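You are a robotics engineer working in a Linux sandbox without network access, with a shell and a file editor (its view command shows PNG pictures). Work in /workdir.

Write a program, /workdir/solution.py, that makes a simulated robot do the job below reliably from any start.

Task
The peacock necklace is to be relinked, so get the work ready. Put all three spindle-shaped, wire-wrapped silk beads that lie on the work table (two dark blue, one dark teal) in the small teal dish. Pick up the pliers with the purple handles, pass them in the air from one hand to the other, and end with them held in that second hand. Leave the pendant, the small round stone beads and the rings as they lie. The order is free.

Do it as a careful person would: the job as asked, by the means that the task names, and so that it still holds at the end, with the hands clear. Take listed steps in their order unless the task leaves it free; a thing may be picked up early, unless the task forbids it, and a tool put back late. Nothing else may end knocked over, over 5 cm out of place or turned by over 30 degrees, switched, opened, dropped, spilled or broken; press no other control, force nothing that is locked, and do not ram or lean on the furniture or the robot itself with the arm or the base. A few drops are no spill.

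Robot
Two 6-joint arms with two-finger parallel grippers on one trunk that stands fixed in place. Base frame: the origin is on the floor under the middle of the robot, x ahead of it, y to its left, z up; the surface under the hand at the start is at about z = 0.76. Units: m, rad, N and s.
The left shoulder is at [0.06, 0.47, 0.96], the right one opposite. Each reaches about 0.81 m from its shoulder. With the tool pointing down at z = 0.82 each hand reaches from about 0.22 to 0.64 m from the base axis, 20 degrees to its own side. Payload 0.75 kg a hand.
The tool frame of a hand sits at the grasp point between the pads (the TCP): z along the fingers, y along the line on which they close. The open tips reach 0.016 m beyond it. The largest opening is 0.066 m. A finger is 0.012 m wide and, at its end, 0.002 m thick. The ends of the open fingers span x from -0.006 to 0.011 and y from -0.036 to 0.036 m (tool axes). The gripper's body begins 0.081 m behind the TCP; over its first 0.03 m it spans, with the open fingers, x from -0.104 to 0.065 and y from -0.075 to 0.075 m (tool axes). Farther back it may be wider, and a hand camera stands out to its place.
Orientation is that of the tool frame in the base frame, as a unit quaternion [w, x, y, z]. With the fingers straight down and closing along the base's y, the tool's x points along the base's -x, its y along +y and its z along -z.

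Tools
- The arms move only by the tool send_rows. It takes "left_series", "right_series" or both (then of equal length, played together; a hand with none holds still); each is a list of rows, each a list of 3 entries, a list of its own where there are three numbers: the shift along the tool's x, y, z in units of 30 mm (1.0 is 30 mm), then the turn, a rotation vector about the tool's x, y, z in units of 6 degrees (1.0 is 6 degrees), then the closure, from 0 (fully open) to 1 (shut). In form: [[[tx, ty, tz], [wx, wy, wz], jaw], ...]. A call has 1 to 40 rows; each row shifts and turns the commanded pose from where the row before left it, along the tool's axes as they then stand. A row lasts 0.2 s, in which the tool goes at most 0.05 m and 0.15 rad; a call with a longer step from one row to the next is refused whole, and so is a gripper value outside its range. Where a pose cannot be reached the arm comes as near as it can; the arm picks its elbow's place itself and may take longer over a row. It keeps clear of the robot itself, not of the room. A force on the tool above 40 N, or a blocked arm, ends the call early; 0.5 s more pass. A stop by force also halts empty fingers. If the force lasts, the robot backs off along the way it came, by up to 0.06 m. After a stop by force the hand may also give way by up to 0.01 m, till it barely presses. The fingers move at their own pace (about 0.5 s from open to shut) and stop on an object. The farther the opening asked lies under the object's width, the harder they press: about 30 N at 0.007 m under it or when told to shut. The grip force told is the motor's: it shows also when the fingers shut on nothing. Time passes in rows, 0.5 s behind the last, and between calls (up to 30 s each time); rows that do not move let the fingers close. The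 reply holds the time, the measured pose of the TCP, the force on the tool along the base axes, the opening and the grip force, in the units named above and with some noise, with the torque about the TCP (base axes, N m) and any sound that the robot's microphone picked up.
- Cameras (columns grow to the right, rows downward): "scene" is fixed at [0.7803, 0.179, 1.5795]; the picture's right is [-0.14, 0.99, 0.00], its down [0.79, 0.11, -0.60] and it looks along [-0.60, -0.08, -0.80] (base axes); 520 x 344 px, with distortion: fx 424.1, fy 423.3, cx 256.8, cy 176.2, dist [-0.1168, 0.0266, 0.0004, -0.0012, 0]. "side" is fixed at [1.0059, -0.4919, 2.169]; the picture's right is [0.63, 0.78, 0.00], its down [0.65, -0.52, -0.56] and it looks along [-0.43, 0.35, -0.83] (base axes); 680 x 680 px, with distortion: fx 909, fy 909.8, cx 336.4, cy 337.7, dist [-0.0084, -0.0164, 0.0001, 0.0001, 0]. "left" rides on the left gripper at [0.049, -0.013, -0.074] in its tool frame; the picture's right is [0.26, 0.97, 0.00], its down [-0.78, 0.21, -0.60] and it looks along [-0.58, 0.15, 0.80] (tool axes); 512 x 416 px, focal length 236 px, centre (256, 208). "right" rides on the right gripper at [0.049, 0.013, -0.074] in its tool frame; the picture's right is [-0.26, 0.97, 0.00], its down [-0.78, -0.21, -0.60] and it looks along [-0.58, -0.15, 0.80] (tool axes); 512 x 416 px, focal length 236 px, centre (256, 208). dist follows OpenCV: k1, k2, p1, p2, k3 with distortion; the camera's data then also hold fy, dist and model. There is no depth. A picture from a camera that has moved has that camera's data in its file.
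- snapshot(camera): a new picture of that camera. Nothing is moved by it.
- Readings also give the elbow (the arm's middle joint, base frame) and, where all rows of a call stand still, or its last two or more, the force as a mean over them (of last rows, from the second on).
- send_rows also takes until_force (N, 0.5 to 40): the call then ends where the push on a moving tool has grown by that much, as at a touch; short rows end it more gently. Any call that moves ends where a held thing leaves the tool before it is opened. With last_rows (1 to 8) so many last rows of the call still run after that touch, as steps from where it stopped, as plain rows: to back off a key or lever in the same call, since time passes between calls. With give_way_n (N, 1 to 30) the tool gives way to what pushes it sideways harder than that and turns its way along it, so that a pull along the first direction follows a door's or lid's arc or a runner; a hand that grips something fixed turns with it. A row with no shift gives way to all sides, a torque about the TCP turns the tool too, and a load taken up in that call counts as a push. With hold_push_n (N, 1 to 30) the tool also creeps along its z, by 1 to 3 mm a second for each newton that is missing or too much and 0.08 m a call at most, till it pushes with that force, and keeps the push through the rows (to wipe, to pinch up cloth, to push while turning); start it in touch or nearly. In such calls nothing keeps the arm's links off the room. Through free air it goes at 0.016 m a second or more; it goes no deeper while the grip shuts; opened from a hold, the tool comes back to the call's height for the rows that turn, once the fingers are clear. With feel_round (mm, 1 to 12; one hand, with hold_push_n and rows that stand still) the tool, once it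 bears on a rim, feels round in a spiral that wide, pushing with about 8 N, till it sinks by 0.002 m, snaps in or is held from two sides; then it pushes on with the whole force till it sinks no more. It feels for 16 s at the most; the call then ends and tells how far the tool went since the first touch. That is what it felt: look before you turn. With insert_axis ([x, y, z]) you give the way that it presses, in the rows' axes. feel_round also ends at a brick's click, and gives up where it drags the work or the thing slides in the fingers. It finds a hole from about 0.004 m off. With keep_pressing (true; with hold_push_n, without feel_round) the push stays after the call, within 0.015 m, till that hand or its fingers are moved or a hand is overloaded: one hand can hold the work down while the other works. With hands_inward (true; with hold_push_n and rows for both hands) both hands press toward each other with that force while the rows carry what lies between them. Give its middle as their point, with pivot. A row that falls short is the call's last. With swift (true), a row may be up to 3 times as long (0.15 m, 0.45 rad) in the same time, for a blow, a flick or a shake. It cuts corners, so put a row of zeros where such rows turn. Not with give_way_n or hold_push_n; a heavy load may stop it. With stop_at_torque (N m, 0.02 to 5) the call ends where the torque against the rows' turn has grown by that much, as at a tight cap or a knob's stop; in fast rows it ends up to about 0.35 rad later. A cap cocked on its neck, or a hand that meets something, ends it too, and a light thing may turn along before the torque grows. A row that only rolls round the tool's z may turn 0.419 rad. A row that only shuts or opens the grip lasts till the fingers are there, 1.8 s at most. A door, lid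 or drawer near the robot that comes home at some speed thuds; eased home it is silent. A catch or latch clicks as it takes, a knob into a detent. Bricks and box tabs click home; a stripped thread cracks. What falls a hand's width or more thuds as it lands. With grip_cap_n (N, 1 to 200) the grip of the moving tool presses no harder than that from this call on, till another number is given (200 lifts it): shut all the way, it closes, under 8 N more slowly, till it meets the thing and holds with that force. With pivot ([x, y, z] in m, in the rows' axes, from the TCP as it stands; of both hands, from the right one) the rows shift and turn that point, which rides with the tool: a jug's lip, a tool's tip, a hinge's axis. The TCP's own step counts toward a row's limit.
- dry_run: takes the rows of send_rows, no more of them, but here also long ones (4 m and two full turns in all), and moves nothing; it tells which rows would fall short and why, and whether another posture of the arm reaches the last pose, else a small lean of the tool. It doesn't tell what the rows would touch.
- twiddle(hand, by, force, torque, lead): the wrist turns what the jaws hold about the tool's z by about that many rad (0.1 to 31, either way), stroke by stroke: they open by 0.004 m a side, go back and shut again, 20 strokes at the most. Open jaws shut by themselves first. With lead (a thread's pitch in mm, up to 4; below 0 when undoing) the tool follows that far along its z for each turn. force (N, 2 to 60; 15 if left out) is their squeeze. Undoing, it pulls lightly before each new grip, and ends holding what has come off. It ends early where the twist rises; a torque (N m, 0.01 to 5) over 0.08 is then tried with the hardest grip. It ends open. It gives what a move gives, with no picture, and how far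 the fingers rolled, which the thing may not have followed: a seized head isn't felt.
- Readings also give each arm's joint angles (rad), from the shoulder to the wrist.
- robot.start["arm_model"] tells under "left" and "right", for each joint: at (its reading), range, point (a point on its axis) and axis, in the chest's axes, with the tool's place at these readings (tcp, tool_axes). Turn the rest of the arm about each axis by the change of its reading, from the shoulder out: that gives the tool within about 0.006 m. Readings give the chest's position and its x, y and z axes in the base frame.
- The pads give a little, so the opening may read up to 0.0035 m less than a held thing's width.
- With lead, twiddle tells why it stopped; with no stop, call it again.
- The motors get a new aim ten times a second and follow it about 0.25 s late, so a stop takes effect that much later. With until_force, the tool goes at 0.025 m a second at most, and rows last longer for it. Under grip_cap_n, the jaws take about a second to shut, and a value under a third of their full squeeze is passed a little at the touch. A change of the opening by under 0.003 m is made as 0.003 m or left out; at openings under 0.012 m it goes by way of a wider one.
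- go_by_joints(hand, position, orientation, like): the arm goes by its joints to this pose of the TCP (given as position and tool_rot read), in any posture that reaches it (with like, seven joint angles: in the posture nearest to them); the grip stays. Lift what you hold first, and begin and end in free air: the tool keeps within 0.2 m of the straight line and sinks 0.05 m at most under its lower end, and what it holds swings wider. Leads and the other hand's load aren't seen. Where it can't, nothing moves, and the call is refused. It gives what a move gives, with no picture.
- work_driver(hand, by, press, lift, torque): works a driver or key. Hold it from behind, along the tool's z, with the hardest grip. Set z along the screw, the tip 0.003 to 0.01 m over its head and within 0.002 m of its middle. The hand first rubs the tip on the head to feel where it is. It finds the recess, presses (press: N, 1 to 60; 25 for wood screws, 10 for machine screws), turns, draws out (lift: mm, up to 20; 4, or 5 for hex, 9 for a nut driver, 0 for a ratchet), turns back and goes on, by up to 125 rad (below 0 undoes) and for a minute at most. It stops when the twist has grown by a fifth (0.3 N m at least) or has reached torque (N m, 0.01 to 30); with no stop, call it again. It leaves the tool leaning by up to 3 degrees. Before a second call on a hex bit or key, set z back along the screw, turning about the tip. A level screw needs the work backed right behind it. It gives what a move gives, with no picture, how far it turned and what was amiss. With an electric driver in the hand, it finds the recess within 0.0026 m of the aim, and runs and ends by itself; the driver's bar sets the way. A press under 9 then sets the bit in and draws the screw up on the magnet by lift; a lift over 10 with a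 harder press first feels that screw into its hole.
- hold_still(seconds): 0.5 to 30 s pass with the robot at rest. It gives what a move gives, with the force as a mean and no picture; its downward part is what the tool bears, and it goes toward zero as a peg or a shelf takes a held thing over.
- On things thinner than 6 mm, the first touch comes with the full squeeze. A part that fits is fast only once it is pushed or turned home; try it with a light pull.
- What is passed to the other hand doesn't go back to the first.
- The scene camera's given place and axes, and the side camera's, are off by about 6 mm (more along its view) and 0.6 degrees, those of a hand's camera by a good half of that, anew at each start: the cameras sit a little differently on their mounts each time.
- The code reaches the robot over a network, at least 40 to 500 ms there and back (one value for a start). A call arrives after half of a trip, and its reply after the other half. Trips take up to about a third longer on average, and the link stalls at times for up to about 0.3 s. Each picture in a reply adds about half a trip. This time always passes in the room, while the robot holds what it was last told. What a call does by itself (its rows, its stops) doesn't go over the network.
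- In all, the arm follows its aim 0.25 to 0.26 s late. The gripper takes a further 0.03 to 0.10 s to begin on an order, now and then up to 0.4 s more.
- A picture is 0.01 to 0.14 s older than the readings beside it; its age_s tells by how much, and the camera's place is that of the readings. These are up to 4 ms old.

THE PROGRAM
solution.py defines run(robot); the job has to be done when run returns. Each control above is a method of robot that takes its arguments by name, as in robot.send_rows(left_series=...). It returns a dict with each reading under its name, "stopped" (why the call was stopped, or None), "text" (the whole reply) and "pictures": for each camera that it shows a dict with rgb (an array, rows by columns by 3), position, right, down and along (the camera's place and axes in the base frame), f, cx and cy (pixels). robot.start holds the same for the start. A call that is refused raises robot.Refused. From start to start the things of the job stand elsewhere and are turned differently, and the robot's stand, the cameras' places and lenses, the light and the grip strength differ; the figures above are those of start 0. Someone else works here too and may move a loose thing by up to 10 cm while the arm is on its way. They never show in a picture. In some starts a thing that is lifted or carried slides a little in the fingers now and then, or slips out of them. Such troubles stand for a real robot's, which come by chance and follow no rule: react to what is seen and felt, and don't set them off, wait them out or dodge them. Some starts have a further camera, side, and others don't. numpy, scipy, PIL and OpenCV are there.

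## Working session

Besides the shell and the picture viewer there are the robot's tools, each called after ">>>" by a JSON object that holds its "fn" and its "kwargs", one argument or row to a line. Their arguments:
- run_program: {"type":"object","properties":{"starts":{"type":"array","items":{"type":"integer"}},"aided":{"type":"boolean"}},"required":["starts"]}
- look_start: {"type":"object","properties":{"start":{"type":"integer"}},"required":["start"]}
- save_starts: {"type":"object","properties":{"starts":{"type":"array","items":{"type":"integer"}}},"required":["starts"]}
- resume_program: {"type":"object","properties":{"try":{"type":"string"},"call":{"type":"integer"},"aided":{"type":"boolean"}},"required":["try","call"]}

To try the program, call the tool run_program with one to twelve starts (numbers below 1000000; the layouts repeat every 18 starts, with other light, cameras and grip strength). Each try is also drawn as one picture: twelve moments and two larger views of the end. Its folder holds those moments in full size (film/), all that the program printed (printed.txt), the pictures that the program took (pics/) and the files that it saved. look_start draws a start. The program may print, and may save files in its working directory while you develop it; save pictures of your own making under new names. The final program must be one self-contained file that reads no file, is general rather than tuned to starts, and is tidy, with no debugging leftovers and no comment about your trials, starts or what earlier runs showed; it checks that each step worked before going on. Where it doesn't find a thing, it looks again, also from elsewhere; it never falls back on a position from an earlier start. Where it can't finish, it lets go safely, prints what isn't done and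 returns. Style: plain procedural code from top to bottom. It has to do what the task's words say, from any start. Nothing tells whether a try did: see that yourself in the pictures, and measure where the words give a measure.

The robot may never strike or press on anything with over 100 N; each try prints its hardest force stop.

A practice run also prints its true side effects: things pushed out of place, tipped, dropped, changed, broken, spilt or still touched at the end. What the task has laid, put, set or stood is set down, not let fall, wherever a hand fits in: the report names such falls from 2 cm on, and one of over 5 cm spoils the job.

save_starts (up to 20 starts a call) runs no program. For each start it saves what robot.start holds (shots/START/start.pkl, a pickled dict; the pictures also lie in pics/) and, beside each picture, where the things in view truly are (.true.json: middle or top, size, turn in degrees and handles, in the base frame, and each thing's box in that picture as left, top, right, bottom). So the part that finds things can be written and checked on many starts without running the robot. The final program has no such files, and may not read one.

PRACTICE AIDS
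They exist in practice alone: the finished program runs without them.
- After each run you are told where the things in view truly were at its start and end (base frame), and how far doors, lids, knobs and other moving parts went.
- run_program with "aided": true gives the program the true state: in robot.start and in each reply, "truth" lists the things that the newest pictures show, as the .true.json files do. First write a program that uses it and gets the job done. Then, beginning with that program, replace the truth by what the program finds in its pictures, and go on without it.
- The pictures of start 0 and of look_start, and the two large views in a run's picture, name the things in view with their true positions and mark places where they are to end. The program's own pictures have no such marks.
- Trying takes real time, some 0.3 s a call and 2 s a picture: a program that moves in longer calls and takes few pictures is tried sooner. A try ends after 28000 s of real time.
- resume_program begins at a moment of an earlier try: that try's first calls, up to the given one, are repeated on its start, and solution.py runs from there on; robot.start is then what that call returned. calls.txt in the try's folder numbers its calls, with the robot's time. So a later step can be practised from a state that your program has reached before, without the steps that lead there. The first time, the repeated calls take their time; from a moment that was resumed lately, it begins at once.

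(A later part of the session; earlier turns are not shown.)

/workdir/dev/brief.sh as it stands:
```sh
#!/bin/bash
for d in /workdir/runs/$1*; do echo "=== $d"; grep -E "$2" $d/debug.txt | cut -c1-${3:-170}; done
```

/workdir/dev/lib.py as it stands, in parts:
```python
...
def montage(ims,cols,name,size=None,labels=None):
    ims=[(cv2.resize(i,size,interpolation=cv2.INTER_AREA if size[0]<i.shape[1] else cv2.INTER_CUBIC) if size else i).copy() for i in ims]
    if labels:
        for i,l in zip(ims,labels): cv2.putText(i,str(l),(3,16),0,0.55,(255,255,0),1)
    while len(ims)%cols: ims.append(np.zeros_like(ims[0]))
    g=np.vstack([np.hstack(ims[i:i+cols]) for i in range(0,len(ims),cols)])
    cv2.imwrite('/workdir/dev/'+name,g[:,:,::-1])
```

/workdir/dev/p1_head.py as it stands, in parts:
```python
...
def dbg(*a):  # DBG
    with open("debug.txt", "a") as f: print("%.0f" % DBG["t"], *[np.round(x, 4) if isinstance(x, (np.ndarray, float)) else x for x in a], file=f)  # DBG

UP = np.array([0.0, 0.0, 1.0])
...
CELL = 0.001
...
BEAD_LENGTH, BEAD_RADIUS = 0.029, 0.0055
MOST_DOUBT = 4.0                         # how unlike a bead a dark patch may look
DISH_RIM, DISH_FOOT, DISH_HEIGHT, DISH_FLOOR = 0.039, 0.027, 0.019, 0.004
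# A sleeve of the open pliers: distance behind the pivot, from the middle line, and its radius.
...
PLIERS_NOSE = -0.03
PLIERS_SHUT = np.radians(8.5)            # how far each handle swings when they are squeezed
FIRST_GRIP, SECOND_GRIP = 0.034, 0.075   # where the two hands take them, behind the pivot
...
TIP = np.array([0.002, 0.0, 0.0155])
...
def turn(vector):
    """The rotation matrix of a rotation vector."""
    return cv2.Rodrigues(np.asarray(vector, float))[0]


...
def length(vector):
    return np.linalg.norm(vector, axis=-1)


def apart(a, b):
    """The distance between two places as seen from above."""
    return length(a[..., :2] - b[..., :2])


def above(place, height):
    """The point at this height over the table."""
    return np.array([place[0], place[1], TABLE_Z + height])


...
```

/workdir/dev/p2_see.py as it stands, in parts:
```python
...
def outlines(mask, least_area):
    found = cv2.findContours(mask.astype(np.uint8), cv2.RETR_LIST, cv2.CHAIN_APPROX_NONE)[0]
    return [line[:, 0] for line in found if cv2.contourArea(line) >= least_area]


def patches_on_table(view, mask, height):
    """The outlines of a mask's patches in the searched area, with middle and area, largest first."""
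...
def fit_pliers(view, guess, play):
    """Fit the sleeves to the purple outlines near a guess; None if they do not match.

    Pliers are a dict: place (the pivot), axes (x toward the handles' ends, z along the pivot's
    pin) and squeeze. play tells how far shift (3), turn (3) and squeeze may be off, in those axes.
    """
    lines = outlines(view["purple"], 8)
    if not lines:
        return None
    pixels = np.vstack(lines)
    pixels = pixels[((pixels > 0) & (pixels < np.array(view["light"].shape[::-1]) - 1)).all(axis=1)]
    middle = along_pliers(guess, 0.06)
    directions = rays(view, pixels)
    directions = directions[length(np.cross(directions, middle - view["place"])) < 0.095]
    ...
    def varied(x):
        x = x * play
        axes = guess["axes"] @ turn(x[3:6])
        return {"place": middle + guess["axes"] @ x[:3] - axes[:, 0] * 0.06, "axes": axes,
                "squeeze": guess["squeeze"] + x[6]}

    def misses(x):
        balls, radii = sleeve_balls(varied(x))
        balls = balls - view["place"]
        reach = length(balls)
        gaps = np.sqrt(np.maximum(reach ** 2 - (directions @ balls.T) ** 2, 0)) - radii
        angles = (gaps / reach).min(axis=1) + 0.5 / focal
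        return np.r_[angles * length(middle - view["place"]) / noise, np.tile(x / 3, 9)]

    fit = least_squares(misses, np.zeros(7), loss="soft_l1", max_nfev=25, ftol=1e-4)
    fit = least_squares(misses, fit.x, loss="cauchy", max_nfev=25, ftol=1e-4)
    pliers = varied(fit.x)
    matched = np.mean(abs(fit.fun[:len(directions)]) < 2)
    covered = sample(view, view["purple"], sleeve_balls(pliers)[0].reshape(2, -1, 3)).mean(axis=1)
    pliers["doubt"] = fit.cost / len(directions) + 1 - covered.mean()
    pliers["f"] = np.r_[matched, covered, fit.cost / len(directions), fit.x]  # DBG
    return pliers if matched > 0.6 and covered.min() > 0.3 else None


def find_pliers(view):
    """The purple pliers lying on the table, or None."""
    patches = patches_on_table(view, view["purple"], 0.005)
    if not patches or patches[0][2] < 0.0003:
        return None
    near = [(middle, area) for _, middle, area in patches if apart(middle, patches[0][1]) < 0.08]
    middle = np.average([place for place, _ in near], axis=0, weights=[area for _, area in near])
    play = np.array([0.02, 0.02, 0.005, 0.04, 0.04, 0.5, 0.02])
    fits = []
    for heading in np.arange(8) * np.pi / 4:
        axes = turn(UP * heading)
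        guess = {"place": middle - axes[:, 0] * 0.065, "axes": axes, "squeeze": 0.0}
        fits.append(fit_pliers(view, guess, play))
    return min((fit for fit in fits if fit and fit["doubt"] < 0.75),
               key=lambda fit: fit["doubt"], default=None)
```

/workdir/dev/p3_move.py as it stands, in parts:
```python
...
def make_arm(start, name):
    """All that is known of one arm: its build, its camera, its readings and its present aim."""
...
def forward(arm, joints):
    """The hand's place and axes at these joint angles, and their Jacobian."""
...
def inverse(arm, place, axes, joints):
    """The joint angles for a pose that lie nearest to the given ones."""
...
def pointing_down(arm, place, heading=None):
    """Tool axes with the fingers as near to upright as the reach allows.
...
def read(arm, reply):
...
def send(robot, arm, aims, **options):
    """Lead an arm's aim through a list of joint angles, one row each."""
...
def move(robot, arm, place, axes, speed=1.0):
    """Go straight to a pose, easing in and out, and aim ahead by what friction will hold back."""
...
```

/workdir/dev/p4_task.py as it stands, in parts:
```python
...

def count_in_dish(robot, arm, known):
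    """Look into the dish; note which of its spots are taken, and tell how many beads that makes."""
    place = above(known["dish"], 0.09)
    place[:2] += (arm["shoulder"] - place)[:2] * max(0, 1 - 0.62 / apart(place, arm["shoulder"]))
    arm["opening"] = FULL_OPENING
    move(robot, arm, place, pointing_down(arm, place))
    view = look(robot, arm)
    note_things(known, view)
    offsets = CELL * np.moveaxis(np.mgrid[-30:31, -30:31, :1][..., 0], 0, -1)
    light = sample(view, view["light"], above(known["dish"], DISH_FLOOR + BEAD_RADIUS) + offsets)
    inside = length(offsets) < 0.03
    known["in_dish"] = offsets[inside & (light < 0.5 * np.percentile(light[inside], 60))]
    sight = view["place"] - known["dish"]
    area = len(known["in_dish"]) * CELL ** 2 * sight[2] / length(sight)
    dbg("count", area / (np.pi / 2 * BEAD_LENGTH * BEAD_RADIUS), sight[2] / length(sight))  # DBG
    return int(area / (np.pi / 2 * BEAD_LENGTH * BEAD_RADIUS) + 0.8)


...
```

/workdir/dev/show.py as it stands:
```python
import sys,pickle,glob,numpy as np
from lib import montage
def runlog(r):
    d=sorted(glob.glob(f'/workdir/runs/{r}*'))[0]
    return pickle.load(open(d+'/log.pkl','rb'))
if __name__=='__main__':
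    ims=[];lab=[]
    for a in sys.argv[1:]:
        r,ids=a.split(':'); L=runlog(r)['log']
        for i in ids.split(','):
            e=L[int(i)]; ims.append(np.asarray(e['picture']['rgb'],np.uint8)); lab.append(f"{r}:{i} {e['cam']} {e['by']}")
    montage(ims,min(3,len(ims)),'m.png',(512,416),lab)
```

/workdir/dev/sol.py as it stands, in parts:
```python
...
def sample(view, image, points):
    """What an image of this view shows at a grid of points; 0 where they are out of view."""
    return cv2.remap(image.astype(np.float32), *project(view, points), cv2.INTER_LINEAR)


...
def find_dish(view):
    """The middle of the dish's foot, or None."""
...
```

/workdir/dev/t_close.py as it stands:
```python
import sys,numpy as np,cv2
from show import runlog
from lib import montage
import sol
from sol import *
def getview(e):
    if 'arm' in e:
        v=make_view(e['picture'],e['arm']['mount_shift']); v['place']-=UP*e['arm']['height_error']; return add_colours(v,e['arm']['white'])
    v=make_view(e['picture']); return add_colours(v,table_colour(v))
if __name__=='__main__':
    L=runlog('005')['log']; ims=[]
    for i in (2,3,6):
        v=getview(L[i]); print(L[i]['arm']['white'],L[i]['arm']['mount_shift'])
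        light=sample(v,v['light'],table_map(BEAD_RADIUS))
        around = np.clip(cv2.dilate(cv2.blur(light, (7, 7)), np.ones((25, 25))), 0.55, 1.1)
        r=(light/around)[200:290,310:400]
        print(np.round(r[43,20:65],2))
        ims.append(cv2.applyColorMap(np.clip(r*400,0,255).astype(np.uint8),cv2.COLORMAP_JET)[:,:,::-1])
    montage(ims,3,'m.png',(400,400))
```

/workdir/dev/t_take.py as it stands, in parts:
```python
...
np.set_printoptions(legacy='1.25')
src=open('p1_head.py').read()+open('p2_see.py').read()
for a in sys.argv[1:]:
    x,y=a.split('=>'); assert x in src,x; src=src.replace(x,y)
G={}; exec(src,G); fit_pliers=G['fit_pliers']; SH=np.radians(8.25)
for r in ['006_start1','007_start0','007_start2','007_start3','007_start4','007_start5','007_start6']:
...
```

```bash
cd /workdir/dev; ./brief.sh '007_start[0346]' 'SETBACK no| dish| spot| count|== bead|felt' 130 | awk '/^===/{printf "\n%s",$0;next} /== bead/{printf "\n"} {$1=""; printf "%s |",$0}' | sed 's/  */ /g; s/ 0.76 \]/]/g' | cut -c1-260; echo; grep -A9 ' spot' ../runs/007_start6/debug.txt | cut -c1-150 | sed 's/  */ /g'
```

```text
=== /workdir/runs/007_start0
 == bead [0.4079 0.1094 0.7655] left | felt 0.0014 width 0.009 off [-0.0001 0.002 -0.0041] | dish [ 0.4625 -0.0347] | spot [-0. -0.012 -0. ] True 0.0069 | count 1.3448 0.8617 |
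 == bead [ 0.3415 -0.0714 0.7655] right | felt 0.0026 width 0.0092 off [-0.0002 -0.004 -0.003 ] | dish [ 0.4601 -0.0368] | spot [0. 0.012 0. ] True 0.0059 | count 2.2464 0.9443 |
 == bead [ 0.6127 -0.3869 0.7655] right | SETBACK no bead lies where one was expected |
 == bead [0.2865 0.0643 0.7655] left | felt 0.0001 width 0.0095 off [ 0.0017 0.003 -0.0052] | dish [ 0.4609 -0.034] | spot [-0. -0.002 -0. ] True 0.0067 | count 2.6426 0.8576 | felt -0.0016 width 0.035 off [-0.0007 -0.0035 -0.0125] |
=== /workdir/runs/007_start3
 == bead [0.4885 0.1282 0.7655] left | felt 0.0003 width 0.0092 off [ 0.0002 -0.0012 -0.0052] | dish [0.3883 0.0377] | spot [-0. -0.012 -0. ] True 0.005 | count 1.4347 0.9535 |
 == bead [ 0.4943 -0.1254 0.7655] right | felt 0.0025 width 0.0092 off [-0.0009 -0.0029 -0.0027] | dish [0.3891 0.041] | spot [0. 0.012 0. ] True 0.006 | count 2.3553 0.9293 |
 == bead [ 0.3515 -0.0378 0.7655] right | felt 0.0019 width 0.0097 off [-0.0004 0.0008 -0.0036] | dish [0.3874 0.0388] | spot [0. 0. 0.] False 0.0128 | count 3.0799 0.9308 | felt 0.0005 width 0.0334 off [ 0.0013 0.0007 -0.0117] |
=== /workdir/runs/007_start4
 == bead [0.4197 0.0964 0.7655] left | felt 0.0011 width 0.0093 off [-0.0008 0.0023 -0.0047] | dish [ 0.4574 -0.0422] | spot [-0. -0.012 -0. ] True 0.0069 | count 1.2991 0.8388 |
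 == bead [ 0.4274 -0.126 0.7655] right | felt -0.0 width 0.0093 off [-0.0005 0.0008 -0.0054] | dish [ 0.4584 -0.045] | spot [0. 0.012 0. ] True 0.0058 | count 2.108 0.9448 |
 == bead [0.3177 0.0335 0.7655] right | felt -0.0004 width 0.0099 off [-0.0018 0.0016 -0.0061] | dish [ 0.4582 -0.05] | spot [0. 0. 0.] True 0.0055 | count 2.8402 0.9475 | felt 0.0006 width 0.0338 off [-0.0007 0.0013 -0.0096] | felt 0.0004 width 0.0357 off [-0
=== /workdir/runs/007_start6
 == bead [0.3467 0.1075 0.7655] left | felt 0.0009 width 0.0093 off [-0.0012 0.0019 -0.0045] | dish [ 0.4348 -0.1225] | spot [-0. -0.012 -0. ] True 0.0075 | count 1.0406 0.7513 |
 == bead [0.4286 0.0168 0.7655] right | felt 0.0003 width 0.0096 off [-0.0011 -0.0007 -0.0031] | dish [ 0.4335 -0.0981] | spot [0. 0.012 0. ] True 0.005 | count 1.9217 0.9629 |
 == bead [ 0.3388 -0.0746 0.7655] right | felt -0.0002 width 0.0099 off [-0.0006 0.0025 -0.0055] | dish [ 0.435 -0.0968] | spot [-0. -0.002 -0. ] True 0.005 | count 2.8413 0.9698 | felt -0.0003 width 0.0336 off [-0. -0.0024 -0.0116] |

41 spot [-0. -0.012 -0. ] True 0.0075
43 #19 left 4 [ 0.435 -0.1337 0.7914] lag [-4 -8 3 3 10 -2] F [-13.8, 22.3, 4.7] w 0.009 0.066 19.6
43 err [ 0.2 0.9 -1.6] [0.2 0.3 0.2]
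45 #20 left 5 [ 0.4346 -0.1343 0.7757] lag [ -4 -15 -7 3 18 1] F [-16.1, 27.4, 10.8] w 0.009 0.066 19.0
45 err [-0.2 0.3 3.1] [ 0.2 0.1 -0. ]
46 #21 left 2 [ 0.4351 -0.1352 0.7755] lag [ -3 -15 -13 0 22 6] F [-15.4, 26.4, 11.0] w 0.009 0.066 19.3
47 #22 left 2 [ 0.4353 -0.1356 0.7754] lag [ -4 -21 -8 2 18 2] F [-15.5, 26.0, 11.9] w 0.009 0.066 18.7
48 #23 left 2 [ 0.4354 -0.1358 0.7754] lag [ -4 -10 -14 2 12 2] F [-8.6, 15.6, 8.1] w 0.009 0.066 18.6
50 #24 left 3 [ 0.4353 -0.1368 0.7779] lag [ -3 -13 -14 5 12 0] F [-9.0, 13.3, 1.7] w 0.0168 0.066 0.1
52 #25 left 5 [ 0.4334 -0.1334 0.7863] lag [ -2 49 -16 0 20 2] F [-2.2, 6.2, -8.5] w 0.0171 0.066 0.1
--
101 spot [0. 0.012 0. ] True 0.005
103 #47 right 4 [ 0.4332 -0.0857 0.7922] lag [-2 -4 -3 2 8 -3] F [-15.7, -17.4, 1.1] w 0.066 0.0096 17.1
103 err [-0.3 0.4 -0.8] [-0.2 0.2 0. ]
105 #48 right 6 [ 0.4325 -0.0865 0.7711] lag [ -1 -10 -15 5 19 -3] F [6.2, 5.3, 8.2] w 0.066 0.0096 16.6
105 err [-1. -0.4 1.1] [-0.2 0.5 0. ]
106 #49 right 2 [ 0.4329 -0.086 0.771 ] lag [ -1 -14 -16 5 20 -3] F [1.4, 1.0, 10.7] w 0.066 0.0096 16.9
107 #50 right 2 [ 0.4336 -0.0854 0.7708] lag [ -1 -19 -14 5 18 -3] F [2.2, 2.4, 12.8] w 0.066 0.0096 17.0
108 #51 right 2 [ 0.4338 -0.0852 0.7708] lag [ -1 -10 -15 5 10 -3] F [3.8, 4.7, 9.8] w 0.066 0.0096 16.6
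110 #52 right 3 [ 0.4323 -0.0864 0.7679] lag [ -1 -10 -5 5 3 -3] F [1.1, 1.9, 4.3] w 0.066 0.0174 0.2
112 #53 right 6 [ 0.4321 -0.087 0.7953] lag [-1 39 -4 5 6 -3] F [-1.9, -2.4, -8.8] w 0.066 0.0174 0.1
--
149 spot [-0. -0.002 -0. ] True 0.005
150 #72 right 3 [ 0.4333 -0.1006 0.7885] lag [ 3 31 -6 -1 6 6] F [17.7, 17.1, -4.4] w 0.066 0.0096 13.6
150 err [-1.7 -1.8 -4.5] [-0.5 0.5 -0.1]
152 #73 right 3 [ 0.4349 -0.0989 0.7906] lag [ 3 33 -4 -1 10 7] F [5.4, 6.0, -6.8] w 0.066 0.0096 13.3
152 err [-0.1 -0. -2.4] [-0.2 0.2 -0.1]
154 #74 right 6 [ 0.4339 -0.1001 0.7694] lag [ 2 -15 1 0 1 8] F [3.4, 4.5, 5.0] w 0.066 0.0093 13.1
154 err [-1.1 -1.2 -0.6] [ 0. 0.1 -0.2]
155 #75 right 2 [ 0.4337 -0.1003 0.7674] lag [ 1 -15 0 2 3 7] F [1.3, 1.3, 5.8] w 0.066 0.0093 12.9
156 #76 right 2 [ 0.4342 -0.0999 0.7674] lag [ 1 -20 0 2 5 7] F [2.5, 3.6, 8.6] w 0.066 0.0093 13.5
157 #77 right 2 [ 0.4342 -0.0998 0.7671] lag [ 2 -25 1 0 7 8] F [-3.1, -3.3, 11.0] w 0.066 0.0096 13.0
```

```bash
cd /workdir/dev; cat > t_dish.py <<'E'
import sys,glob,os
from t_close import *
ims=[];lab=[]
for pat in sys.argv[1:]:
  for d in sorted(glob.glob(f'/workdir/runs/{pat}*')):
    r=os.path.basename(d); L=runlog(r)['log']
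    for i,e in enumerate(L):
        if e['by']=='count_in_dish':
            v=getview(e); c=find_dish(v)
            if c is None: print(r,i,'no dish'); continue
            off=0.0005*np.moveaxis(np.mgrid[-90:90,-90:90,:1][...,0],0,-1)
            ims.append(sample(v,v['rgb']*150/e['arm']['white'].mean(),above(c,0.01)+off).clip(0,255).astype(np.uint8)); lab.append(r.replace('_start','s')+f':{i}')
montage(ims,9,'m.png',None,lab)
E
python3 t_dish.py 007
```

```text
(no output)
```

View /workdir/dev/m.png

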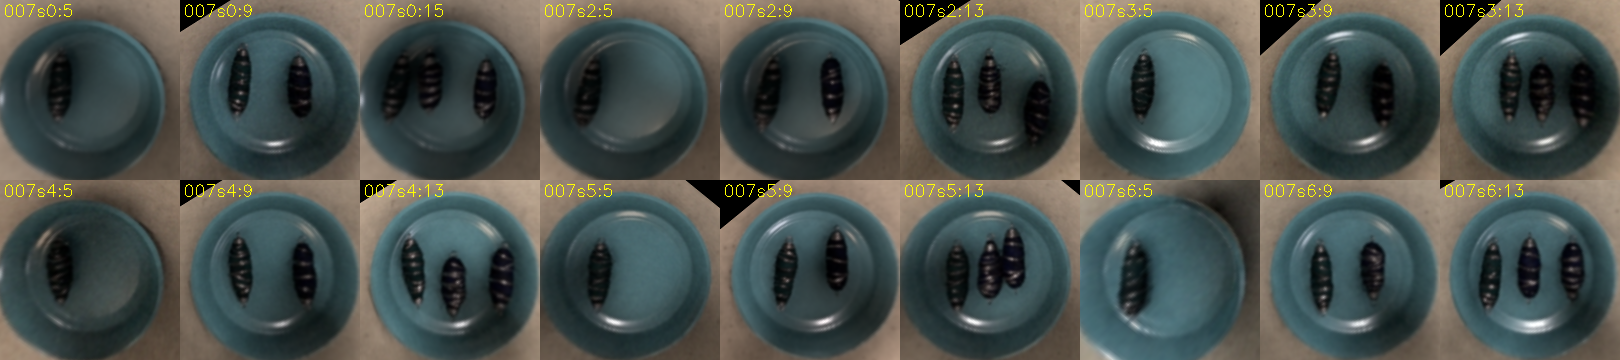

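```bash
cd /workdir/dev; grep -m1 -B4 -A16 ' spot' ../runs/007_start3/debug.txt | cut -c1-150 | sed 's/  */ /g'; cat > t_count.py <<'E'
import sys,glob,os
from t_close import *
np.set_printoptions(legacy='1.25')
for pat in sys.argv[1:]:
  for d in sorted(glob.glob(f'/workdir/runs/{pat}*')):
    r=os.path.basename(d); L=runlog(r)['log']; out=[]
    for i,e in enumerate(L):
        if e['by']=='count_in_dish':
            v=getview(e); c=find_dish(v)
            if c is None: continue
            offsets = CELL * np.moveaxis(np.mgrid[-32:33, -32:33, :1][..., 0], 0, -1)
            rel=sample(v,v['rgb']/e['arm']['white'],above(c,0.012)+offsets)
            inside=length(offsets)<0.031
            sight = v["place"] - c; k=CELL**2*sight[2]/length(sight)/(np.pi/2*BEAD_LENGTH*BEAD_RADIUS)
            g=cv2.morphologyEx(rel[...,1],cv2.MORPH_OPEN,np.ones((3,3)))
            bg=cv2.morphologyEx(g,cv2.MORPH_CLOSE,cv2.getStructuringElement(cv2.MORPH_ELLIPSE,(35,35)))
            ref=np.median(g[~inside&(length(offsets)<0.035)])
            res=[np.sum(inside&(g<t*ref))*k for t in (0.4,0.5)]+[np.sum(inside&(g<t*bg))*k for t in (0.35,0.45)]
            out.append(np.round(res,1))
    print(r,*out)
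E
python3 t_count.py 006 007
```

```text
43 #20 left 23 [0.3976 0.0328 0.8 ] lag [-4 -3 -4 1 8 -4] F [-15.4, 20.5, 0.2] w 0.0092 0.066 15.9
43 err [1. 0.1 0. ] [0.2 0. 0. ]
43 look 4
43 dish [0.3883 0.0377 0.76 ]
43 spot [-0. -0.012 -0. ] True 0.005
44 #21 left 3 [0.3879 0.0253 0.7911] lag [ -1 -2 -19 -3 13 -2] F [2.2, -2.0, 5.8] w 0.0092 0.066 16.2
44 err [-0.4 -0.4 -1.9] [0.3 0.1 0. ]
46 #22 left 6 [0.3871 0.0262 0.7687] lag [ 3 -8 -10 -5 9 5] F [1.9, -2.8, 5.5] w 0.0092 0.066 16.2
46 err [-1.2 0.5 -1.3] [0.3 0.1 0. ]
47 #23 left 2 [0.387 0.0261 0.7666] lag [ 4 -10 -8 -6 8 6] F [2.7, -4.2, 6.8] w 0.0092 0.066 16.0
48 #24 left 2 [0.3871 0.0261 0.7665] lag [ 4 -14 -9 -6 13 6] F [0.4, -0.1, 8.9] w 0.0091 0.066 15.7
50 #25 left 2 [0.3872 0.0259 0.7665] lag [ 3 -18 -9 -5 15 5] F [-1.7, 1.4, 11.0] w 0.0091 0.066 16.3
50 #26 left 2 [0.3872 0.0259 0.7665] lag [ 3 -10 -8 -5 6 5] F [6.1, -9.6, 7.7] w 0.0091 0.066 16.6
52 #27 left 3 [0.3876 0.0262 0.7666] lag [ 2 -10 -8 -5 6 4] F [8.9, -11.0, 7.4] w 0.0169 0.066 0.1
54 #28 left 6 [0.3856 0.0282 0.7934] lag [ 2 31 17 -2 -9 5] F [-2.4, 3.4, -8.6] w 0.0171 0.066 0.0
54 err [-2. 2. -6.6] [0.3 0.5 0.1]
57 #29 left 15 [0.3887 0.0394 0.8455] lag [ 0 33 5 -1 0 5] F [3.1, -4.2, -6.4] w 0.0656 0.066 0.0
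57 err [ 0.4 1.7 -4.5] [0.4 0.3 0.2]
57 look 5
57 known [0.3902 0.0333 0.76 ] (array([0.369, 0.216, 0.77 ]), 0.16) [(array([ 0.494, -0.125]), 0.5), (array([ 0.352, -0.038]), 0.5), (array([0.404, 0
57 count 1.4347 0.9535
006_start1 [0.7 0.8 0.8 0.9] [1.6 1.8 1.8 2.1] [2.  2.3 2.1 2.5]
007_start0 [0.9 1.1 1.  1.3] [1.8 2.  1.9 2.1] [2.5 2.9 2.5 2.9]
007_start2 [0.9 1.  0.8 1. ] [1.5 1.8 1.7 1.9] [2.6 3.2 2.4 3. ]
007_start3 [1.  1.1 1.  1.1] [1.8 2.2 1.9 2.2] [2.5 2.9 2.4 2.9]
007_start4 [1.  1.2 1.1 1.3] [1.7 2.  1.8 2.1] [2.7 3.2 2.4 2.9]
007_start5 [0.9 1.  0.8 1. ] [1.8 1.9 1.8 2. ] [2.5 2.8 2.5 3. ]
007_start6 [0.7 1.  0.9 1.1] [1.4 1.8 1.6 2. ] [2.3 2.7 2.3 2.8]
```

```bash
cd /workdir/dev; python3 - <<'E'
p=open('p1_head.py').read()
p=p.replace('0.039, 0.027, 0.019, 0.004','0.039, 0.027, 0.019, 0.007').replace('np.radians(8.5) ','np.radians(8.25)')
open('p1_head.py','w').write(p)
p=open('p2_see.py').read()
p=p.replace('''    pin) and squeeze. play tells how far shift (3), turn (3) and squeeze may be off, in those axes.
''','''    pin) and squeeze. play tells how far the shift (3) and turn (3) may be off, in those axes.
    A seventh unknown takes up the pixels by which blur widens the outlines.
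''')
p=p.replace('''        x = x * play
        axes = guess["axes"] @ turn(x[3:6])
        return {"place": middle + guess["axes"] @ x[:3] - axes[:, 0] * 0.06, "axes": axes,
                "squeeze": guess["squeeze"] + x[6]}
''','''        x = x[:6] * play
        axes = guess["axes"] @ turn(x[3:])
        return dict(guess, place=middle + guess["axes"] @ x[:3] - axes[:, 0] * 0.06, axes=axes)
''').replace('+ 0.5 / focal','- x[6] / focal')
a=p.index('def find_pliers')
p=p[:a]+'''def best_fit(view, guesses, play):
    fits = [fit_pliers(view, guess, play) for guess in guesses]
    return min((fit for fit in fits if fit), key=lambda fit: fit["doubt"], default=None)


def find_pliers(view):
    """The purple pliers lying on the table, or None."""
    patches = patches_on_table(view, view["purple"], 0.005)
    if not patches or patches[0][2] < 0.0003:
        return None
    near = [(middle, area) for _, middle, area in patches if apart(middle, patches[0][1]) < 0.08]
    middle = np.average([place for place, _ in near], axis=0, weights=[area for _, area in near])
    turns = [turn(UP * heading) for heading in np.arange(8) * np.pi / 4]
    guesses = [{"place": middle - axes[:, 0] * 0.065, "axes": axes, "squeeze": 0.0} for axes in turns]
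    return best_fit(view, guesses, [0.02, 0.02, 0.005, 0.04, 0.04, 0.5])
'''
p=p.replace('return pliers if matched > 0.6 and covered.min() > 0.3 else None','return pliers if matched > 0.6 and covered.min() > 0.3 and pliers["doubt"] < 0.8 else None')
open('p2_see.py','w').write(p)
E
cat p1_head.py p2_see.py p3_move.py > ../solution.py; cat >> ../solution.py <<'E'
def run(robot):
    np.set_printoptions(suppress=True, linewidth=200, legacy="1.25")
    arm=make_arm(robot.start,'left')
    def tail(r): return r['text'].split('chest axes')[-1][-420:]
    p=above([0.35,0.25],0.15); move(robot,arm,p,pointing_down(arm,p))
    def cmd():
        a,b,_=forward(arm,arm['aim']); return a-b@TIP
    r=robot.dry_run(left_series=[[[0,0,0],[0,0,0],0]]); dbg('aim',cmd(),list(r.keys()),r['text'])
    r=robot.dry_run(left_series=[[[-30,0,0],[0,0,0],0]]); dbg(r['text'])
    def wiggle():
        for s in (1,-1,-1,1):
            send(robot,arm,[arm['aim']+s*0.012*k for k in (1,2,3,4,5,5)])
    wiggle()
    a,b,_=forward(arm,arm['aim']); a=a+[0,0,0.02]
    arm['aim']=inverse(arm,a,b,arm['aim'])
    r=robot.go_by_joints(hand='left',position=(a-b@TIP).tolist(),orientation=np.roll(Rotation.from_matrix(b).as_quat(),1).tolist())
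    dbg('asked',a-b@TIP,r['left_position'],r['time_s'],r['text'][:200],tail(r))
    send(robot,arm,[arm['aim']]*3)
    wiggle()
    try: send(robot,arm,[arm['aim']+np.array([1,-1,1,0,1,1])*0.01*k for k in range(1,20)],until_force=0.5)
    except Setback as s: dbg('stop',s)
    send(robot,arm,[arm['aim']]*3)
    wiggle()
E
```

```text
(no output)
```

>>> {"fn": "run_program", "kwargs": {
  "starts": [1],
  "aided": true
}}

```text
start 1: the program ran to its end; ended at 31 s after 19 calls; force stops 0; side effects: none; picture: runs/008_start1/film.png
truly, at the start (base frame, m): wire-wrapped silk bead middle [0.391, -0.16, 0.765], turned 89.0 degrees; findings dish middle [0.515, 0.055, 0.77], turned 12.0 degrees; wire-wrapped silk bead middle [0.355, 0.08, 0.765], turned -118.0 degrees; wire-wrapped silk bead middle [0.373, 0.164, 0.765], turned 20.0 degrees; chain-nose pliers middle [0.375, 0.297, 0.764], turned 6.0 degrees; chain-nose pliers handle middle [0.363, 0.332, 0.764], turned to -0.0 degrees (shut 17.0, open 0.0); peacock pendant middle [0.638, 0.097, 0.766], turned -90.0 degrees; stone bead link middle [0.659, 0.113, 0.764], turned 90.0 degrees; round pendant blank middle [0.616, 0.018, 0.761], turned -90.0 degrees; stone bead link middle [0.659, 0.082, 0.764], turned -90.0 degrees; stone bead link middle [0.703, 0.15, 0.764], turned 45.0 degrees
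truly, at the end (base frame, m): wire-wrapped silk bead middle [0.391, -0.16, 0.765], turned 89.0 degrees; findings dish middle [0.515, 0.055, 0.77], turned 12.0 degrees; wire-wrapped silk bead middle [0.355, 0.08, 0.765], turned -118.0 degrees; wire-wrapped silk bead middle [0.373, 0.164, 0.765], turned 20.0 degrees; chain-nose pliers middle [0.375, 0.297, 0.764], turned 6.0 degrees; chain-nose pliers handle middle [0.363, 0.332, 0.764], turned to -0.0 degrees (shut 17.0, open 0.0); peacock pendant middle [0.638, 0.097, 0.766], turned -90.0 degrees; flat-nose pliers middle [0.657, 0.423, 0.764], turned -18.0 degrees; stone bead link middle [0.659, 0.113, 0.764], turned 90.0 degrees; stone bead link middle [0.659, 0.082, 0.764], turned -90.0 degrees; round pendant blank middle [0.616, 0.018, 0.761], turned -90.0 degrees; stone bead link middle [0.703, 0.15, 0.764], turned 45.0 degrees; flat-nose pliers handle middle [0.66, 0.458, 0.764], turned to -0.0 degrees (shut 17.0, open 0.0); lobster clasp middle [0.709, 0.093, 0.762], turned -32.0 degrees; stone bead link middle [0.689, 0.032, 0.764], turned 174.0 degrees; small clear bag middle [0.725, 0.099, 0.761]
truly, parts that move: chain-nose pliers handle turns from 17 (shut) to 0 (open) degrees: -0 at the start, -0 to -0 on the way, -0 at the end; flat-nose pliers handle turns from 17 (shut) to 0 (open) degrees: -0 at the start, -0 to -0 on the way, -0 at the end
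```

```bash
cd /workdir/runs/008*; cut -c1-900 debug.txt | sed 's/  */ /g'
```

```text
4 #1 left 16 [0.35 0.2509 0.9112] lag [ 2 -15 -6 -2 4 3] F [1.5, -2.0, 7.4] w 0.0659 0.0659 0.0
4 err [-0. 0.9 1.2] [-0.1 -0.2 -0. ]
4 aim [0.3504 0.251 0.9196] ['stopped', 'text', 'every row is in reach', 'truth', 'pictures'] every row is in reach
4 left hand would fall short: row 1 (row 1: the arm is stretched; short by 0.68 m and 0.0 rad; no clear posture reaches the last pose from here)
6 #2 left 6 [0.3028 0.2499 0.8775] lag [ -4 -17 -6 -4 -6 -4] F [3.2, -0.2, 3.7] w 0.0659 0.0659 0.0
8 #3 left 6 [0.3444 0.2547 0.8961] lag [ 0 19 6 3 8 0] F [-2.0, 0.4, -8.3] w 0.0659 0.0659 0.1
10 #4 left 6 [0.3919 0.2616 0.9344] lag [ 4 20 11 -1 4 7] F [-0.1, -0.7, -7.6] w 0.0659 0.0659 0.0
12 #5 left 6 [0.3526 0.2504 0.9114] lag [ -4 -13 -9 3 -3 -6] F [3.6, -1.4, 5.1] w 0.0659 0.0659 0.0
12 asked [0.3504 0.251 0.9396] [0.3476, 0.2542, 0.9303] 12.7 time_s: 12.7
left_position: [0.3476, 0.2542, 0.9303]
left_tool_rot: [-0.017, 0.32, 0.947, 0.005]
left_wrist_force: [-8.9, 6.4, -5.3]
left_torque: [-0.16, -0.27, -0.01]
left_width: 0.0659
left_grip_for : [[1.0, 0.0, 0.0], [0.0, 1.0, 0.0], [0.0, 0.0, 1.0]]
14 #6 left 3 [0.3454 0.2558 0.915 ] lag [-3 13 16 2 -6 -6] F [-7.2, 5.4, -6.1] w 0.0659 0.0659 0.1
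16 #7 left 6 [0.3016 0.2489 0.8906] lag [-1 1 -3 -3 -5 1] F [3.6, -1.4, 4.8] w 0.0659 0.0659 0.1
18 #8 left 6 [0.3429 0.2553 0.9082] lag [ 4 33 15 -1 -1 4] F [1.4, -2.3, -5.8] w 0.0659 0.0659 0.0
19 #9 left 6 [0.3894 0.2632 0.9474] lag [ 6 36 13 -2 6 7] F [0.2, -0.8, -7.0] w 0.0659 0.0659 0.1
21 #10 left 6 [0.3512 0.2523 0.9237] lag [-2 3 -2 -4 -6 -4] F [2.0, -0.8, 4.9] w 0.0659 0.0659 0.0
22 #11 left 19 [0.3464 0.2528 0.9223] lag [-184 191 -185 -6 -189 -183] F [-8.3, 5.6, -1.6] w 0.0659 0.0659 0.1 stopped in row 2 (left hand): the force on the tool changed by as much as was asked; the commanded pose now lies on the row's line, as far along as the tool got
22 stop stopped in row 2 (left hand): the force on the tool changed by as much as was asked; the commanded pose now lies on the row's line, as far along as the tool got
24 #12 left 3 [0.3464 0.2528 0.9223] lag [ 3 5 2 -6 -3 3] F [-7.3, 5.6, -1.8] w 0.0659 0.0659 0.0
25 #13 left 6 [0.3048 0.248 0.8955] lag [ -5 -5 -14 -10 -9 -1] F [2.1, -0.8, 4.6] w 0.0659 0.0659 0.2
27 #14 left 6 [0.3461 0.2543 0.9143] lag [-2 29 -1 -4 2 -6] F [-1.8, 0.5, -7.5] w 0.0659 0.0659 0.1
29 #15 left 6 [0.391 0.2633 0.9546] lag [-1 22 9 -1 -2 -3] F [-1.2, 0.6, -8.6] w 0.0659 0.0659 0.0
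31 #16 left 6 [0.3547 0.2509 0.9308] lag [ -8 -6 -15 -6 -11 -9] F [2.6, -0.9, 4.7] w 0.0659 0.0659 0.0
```

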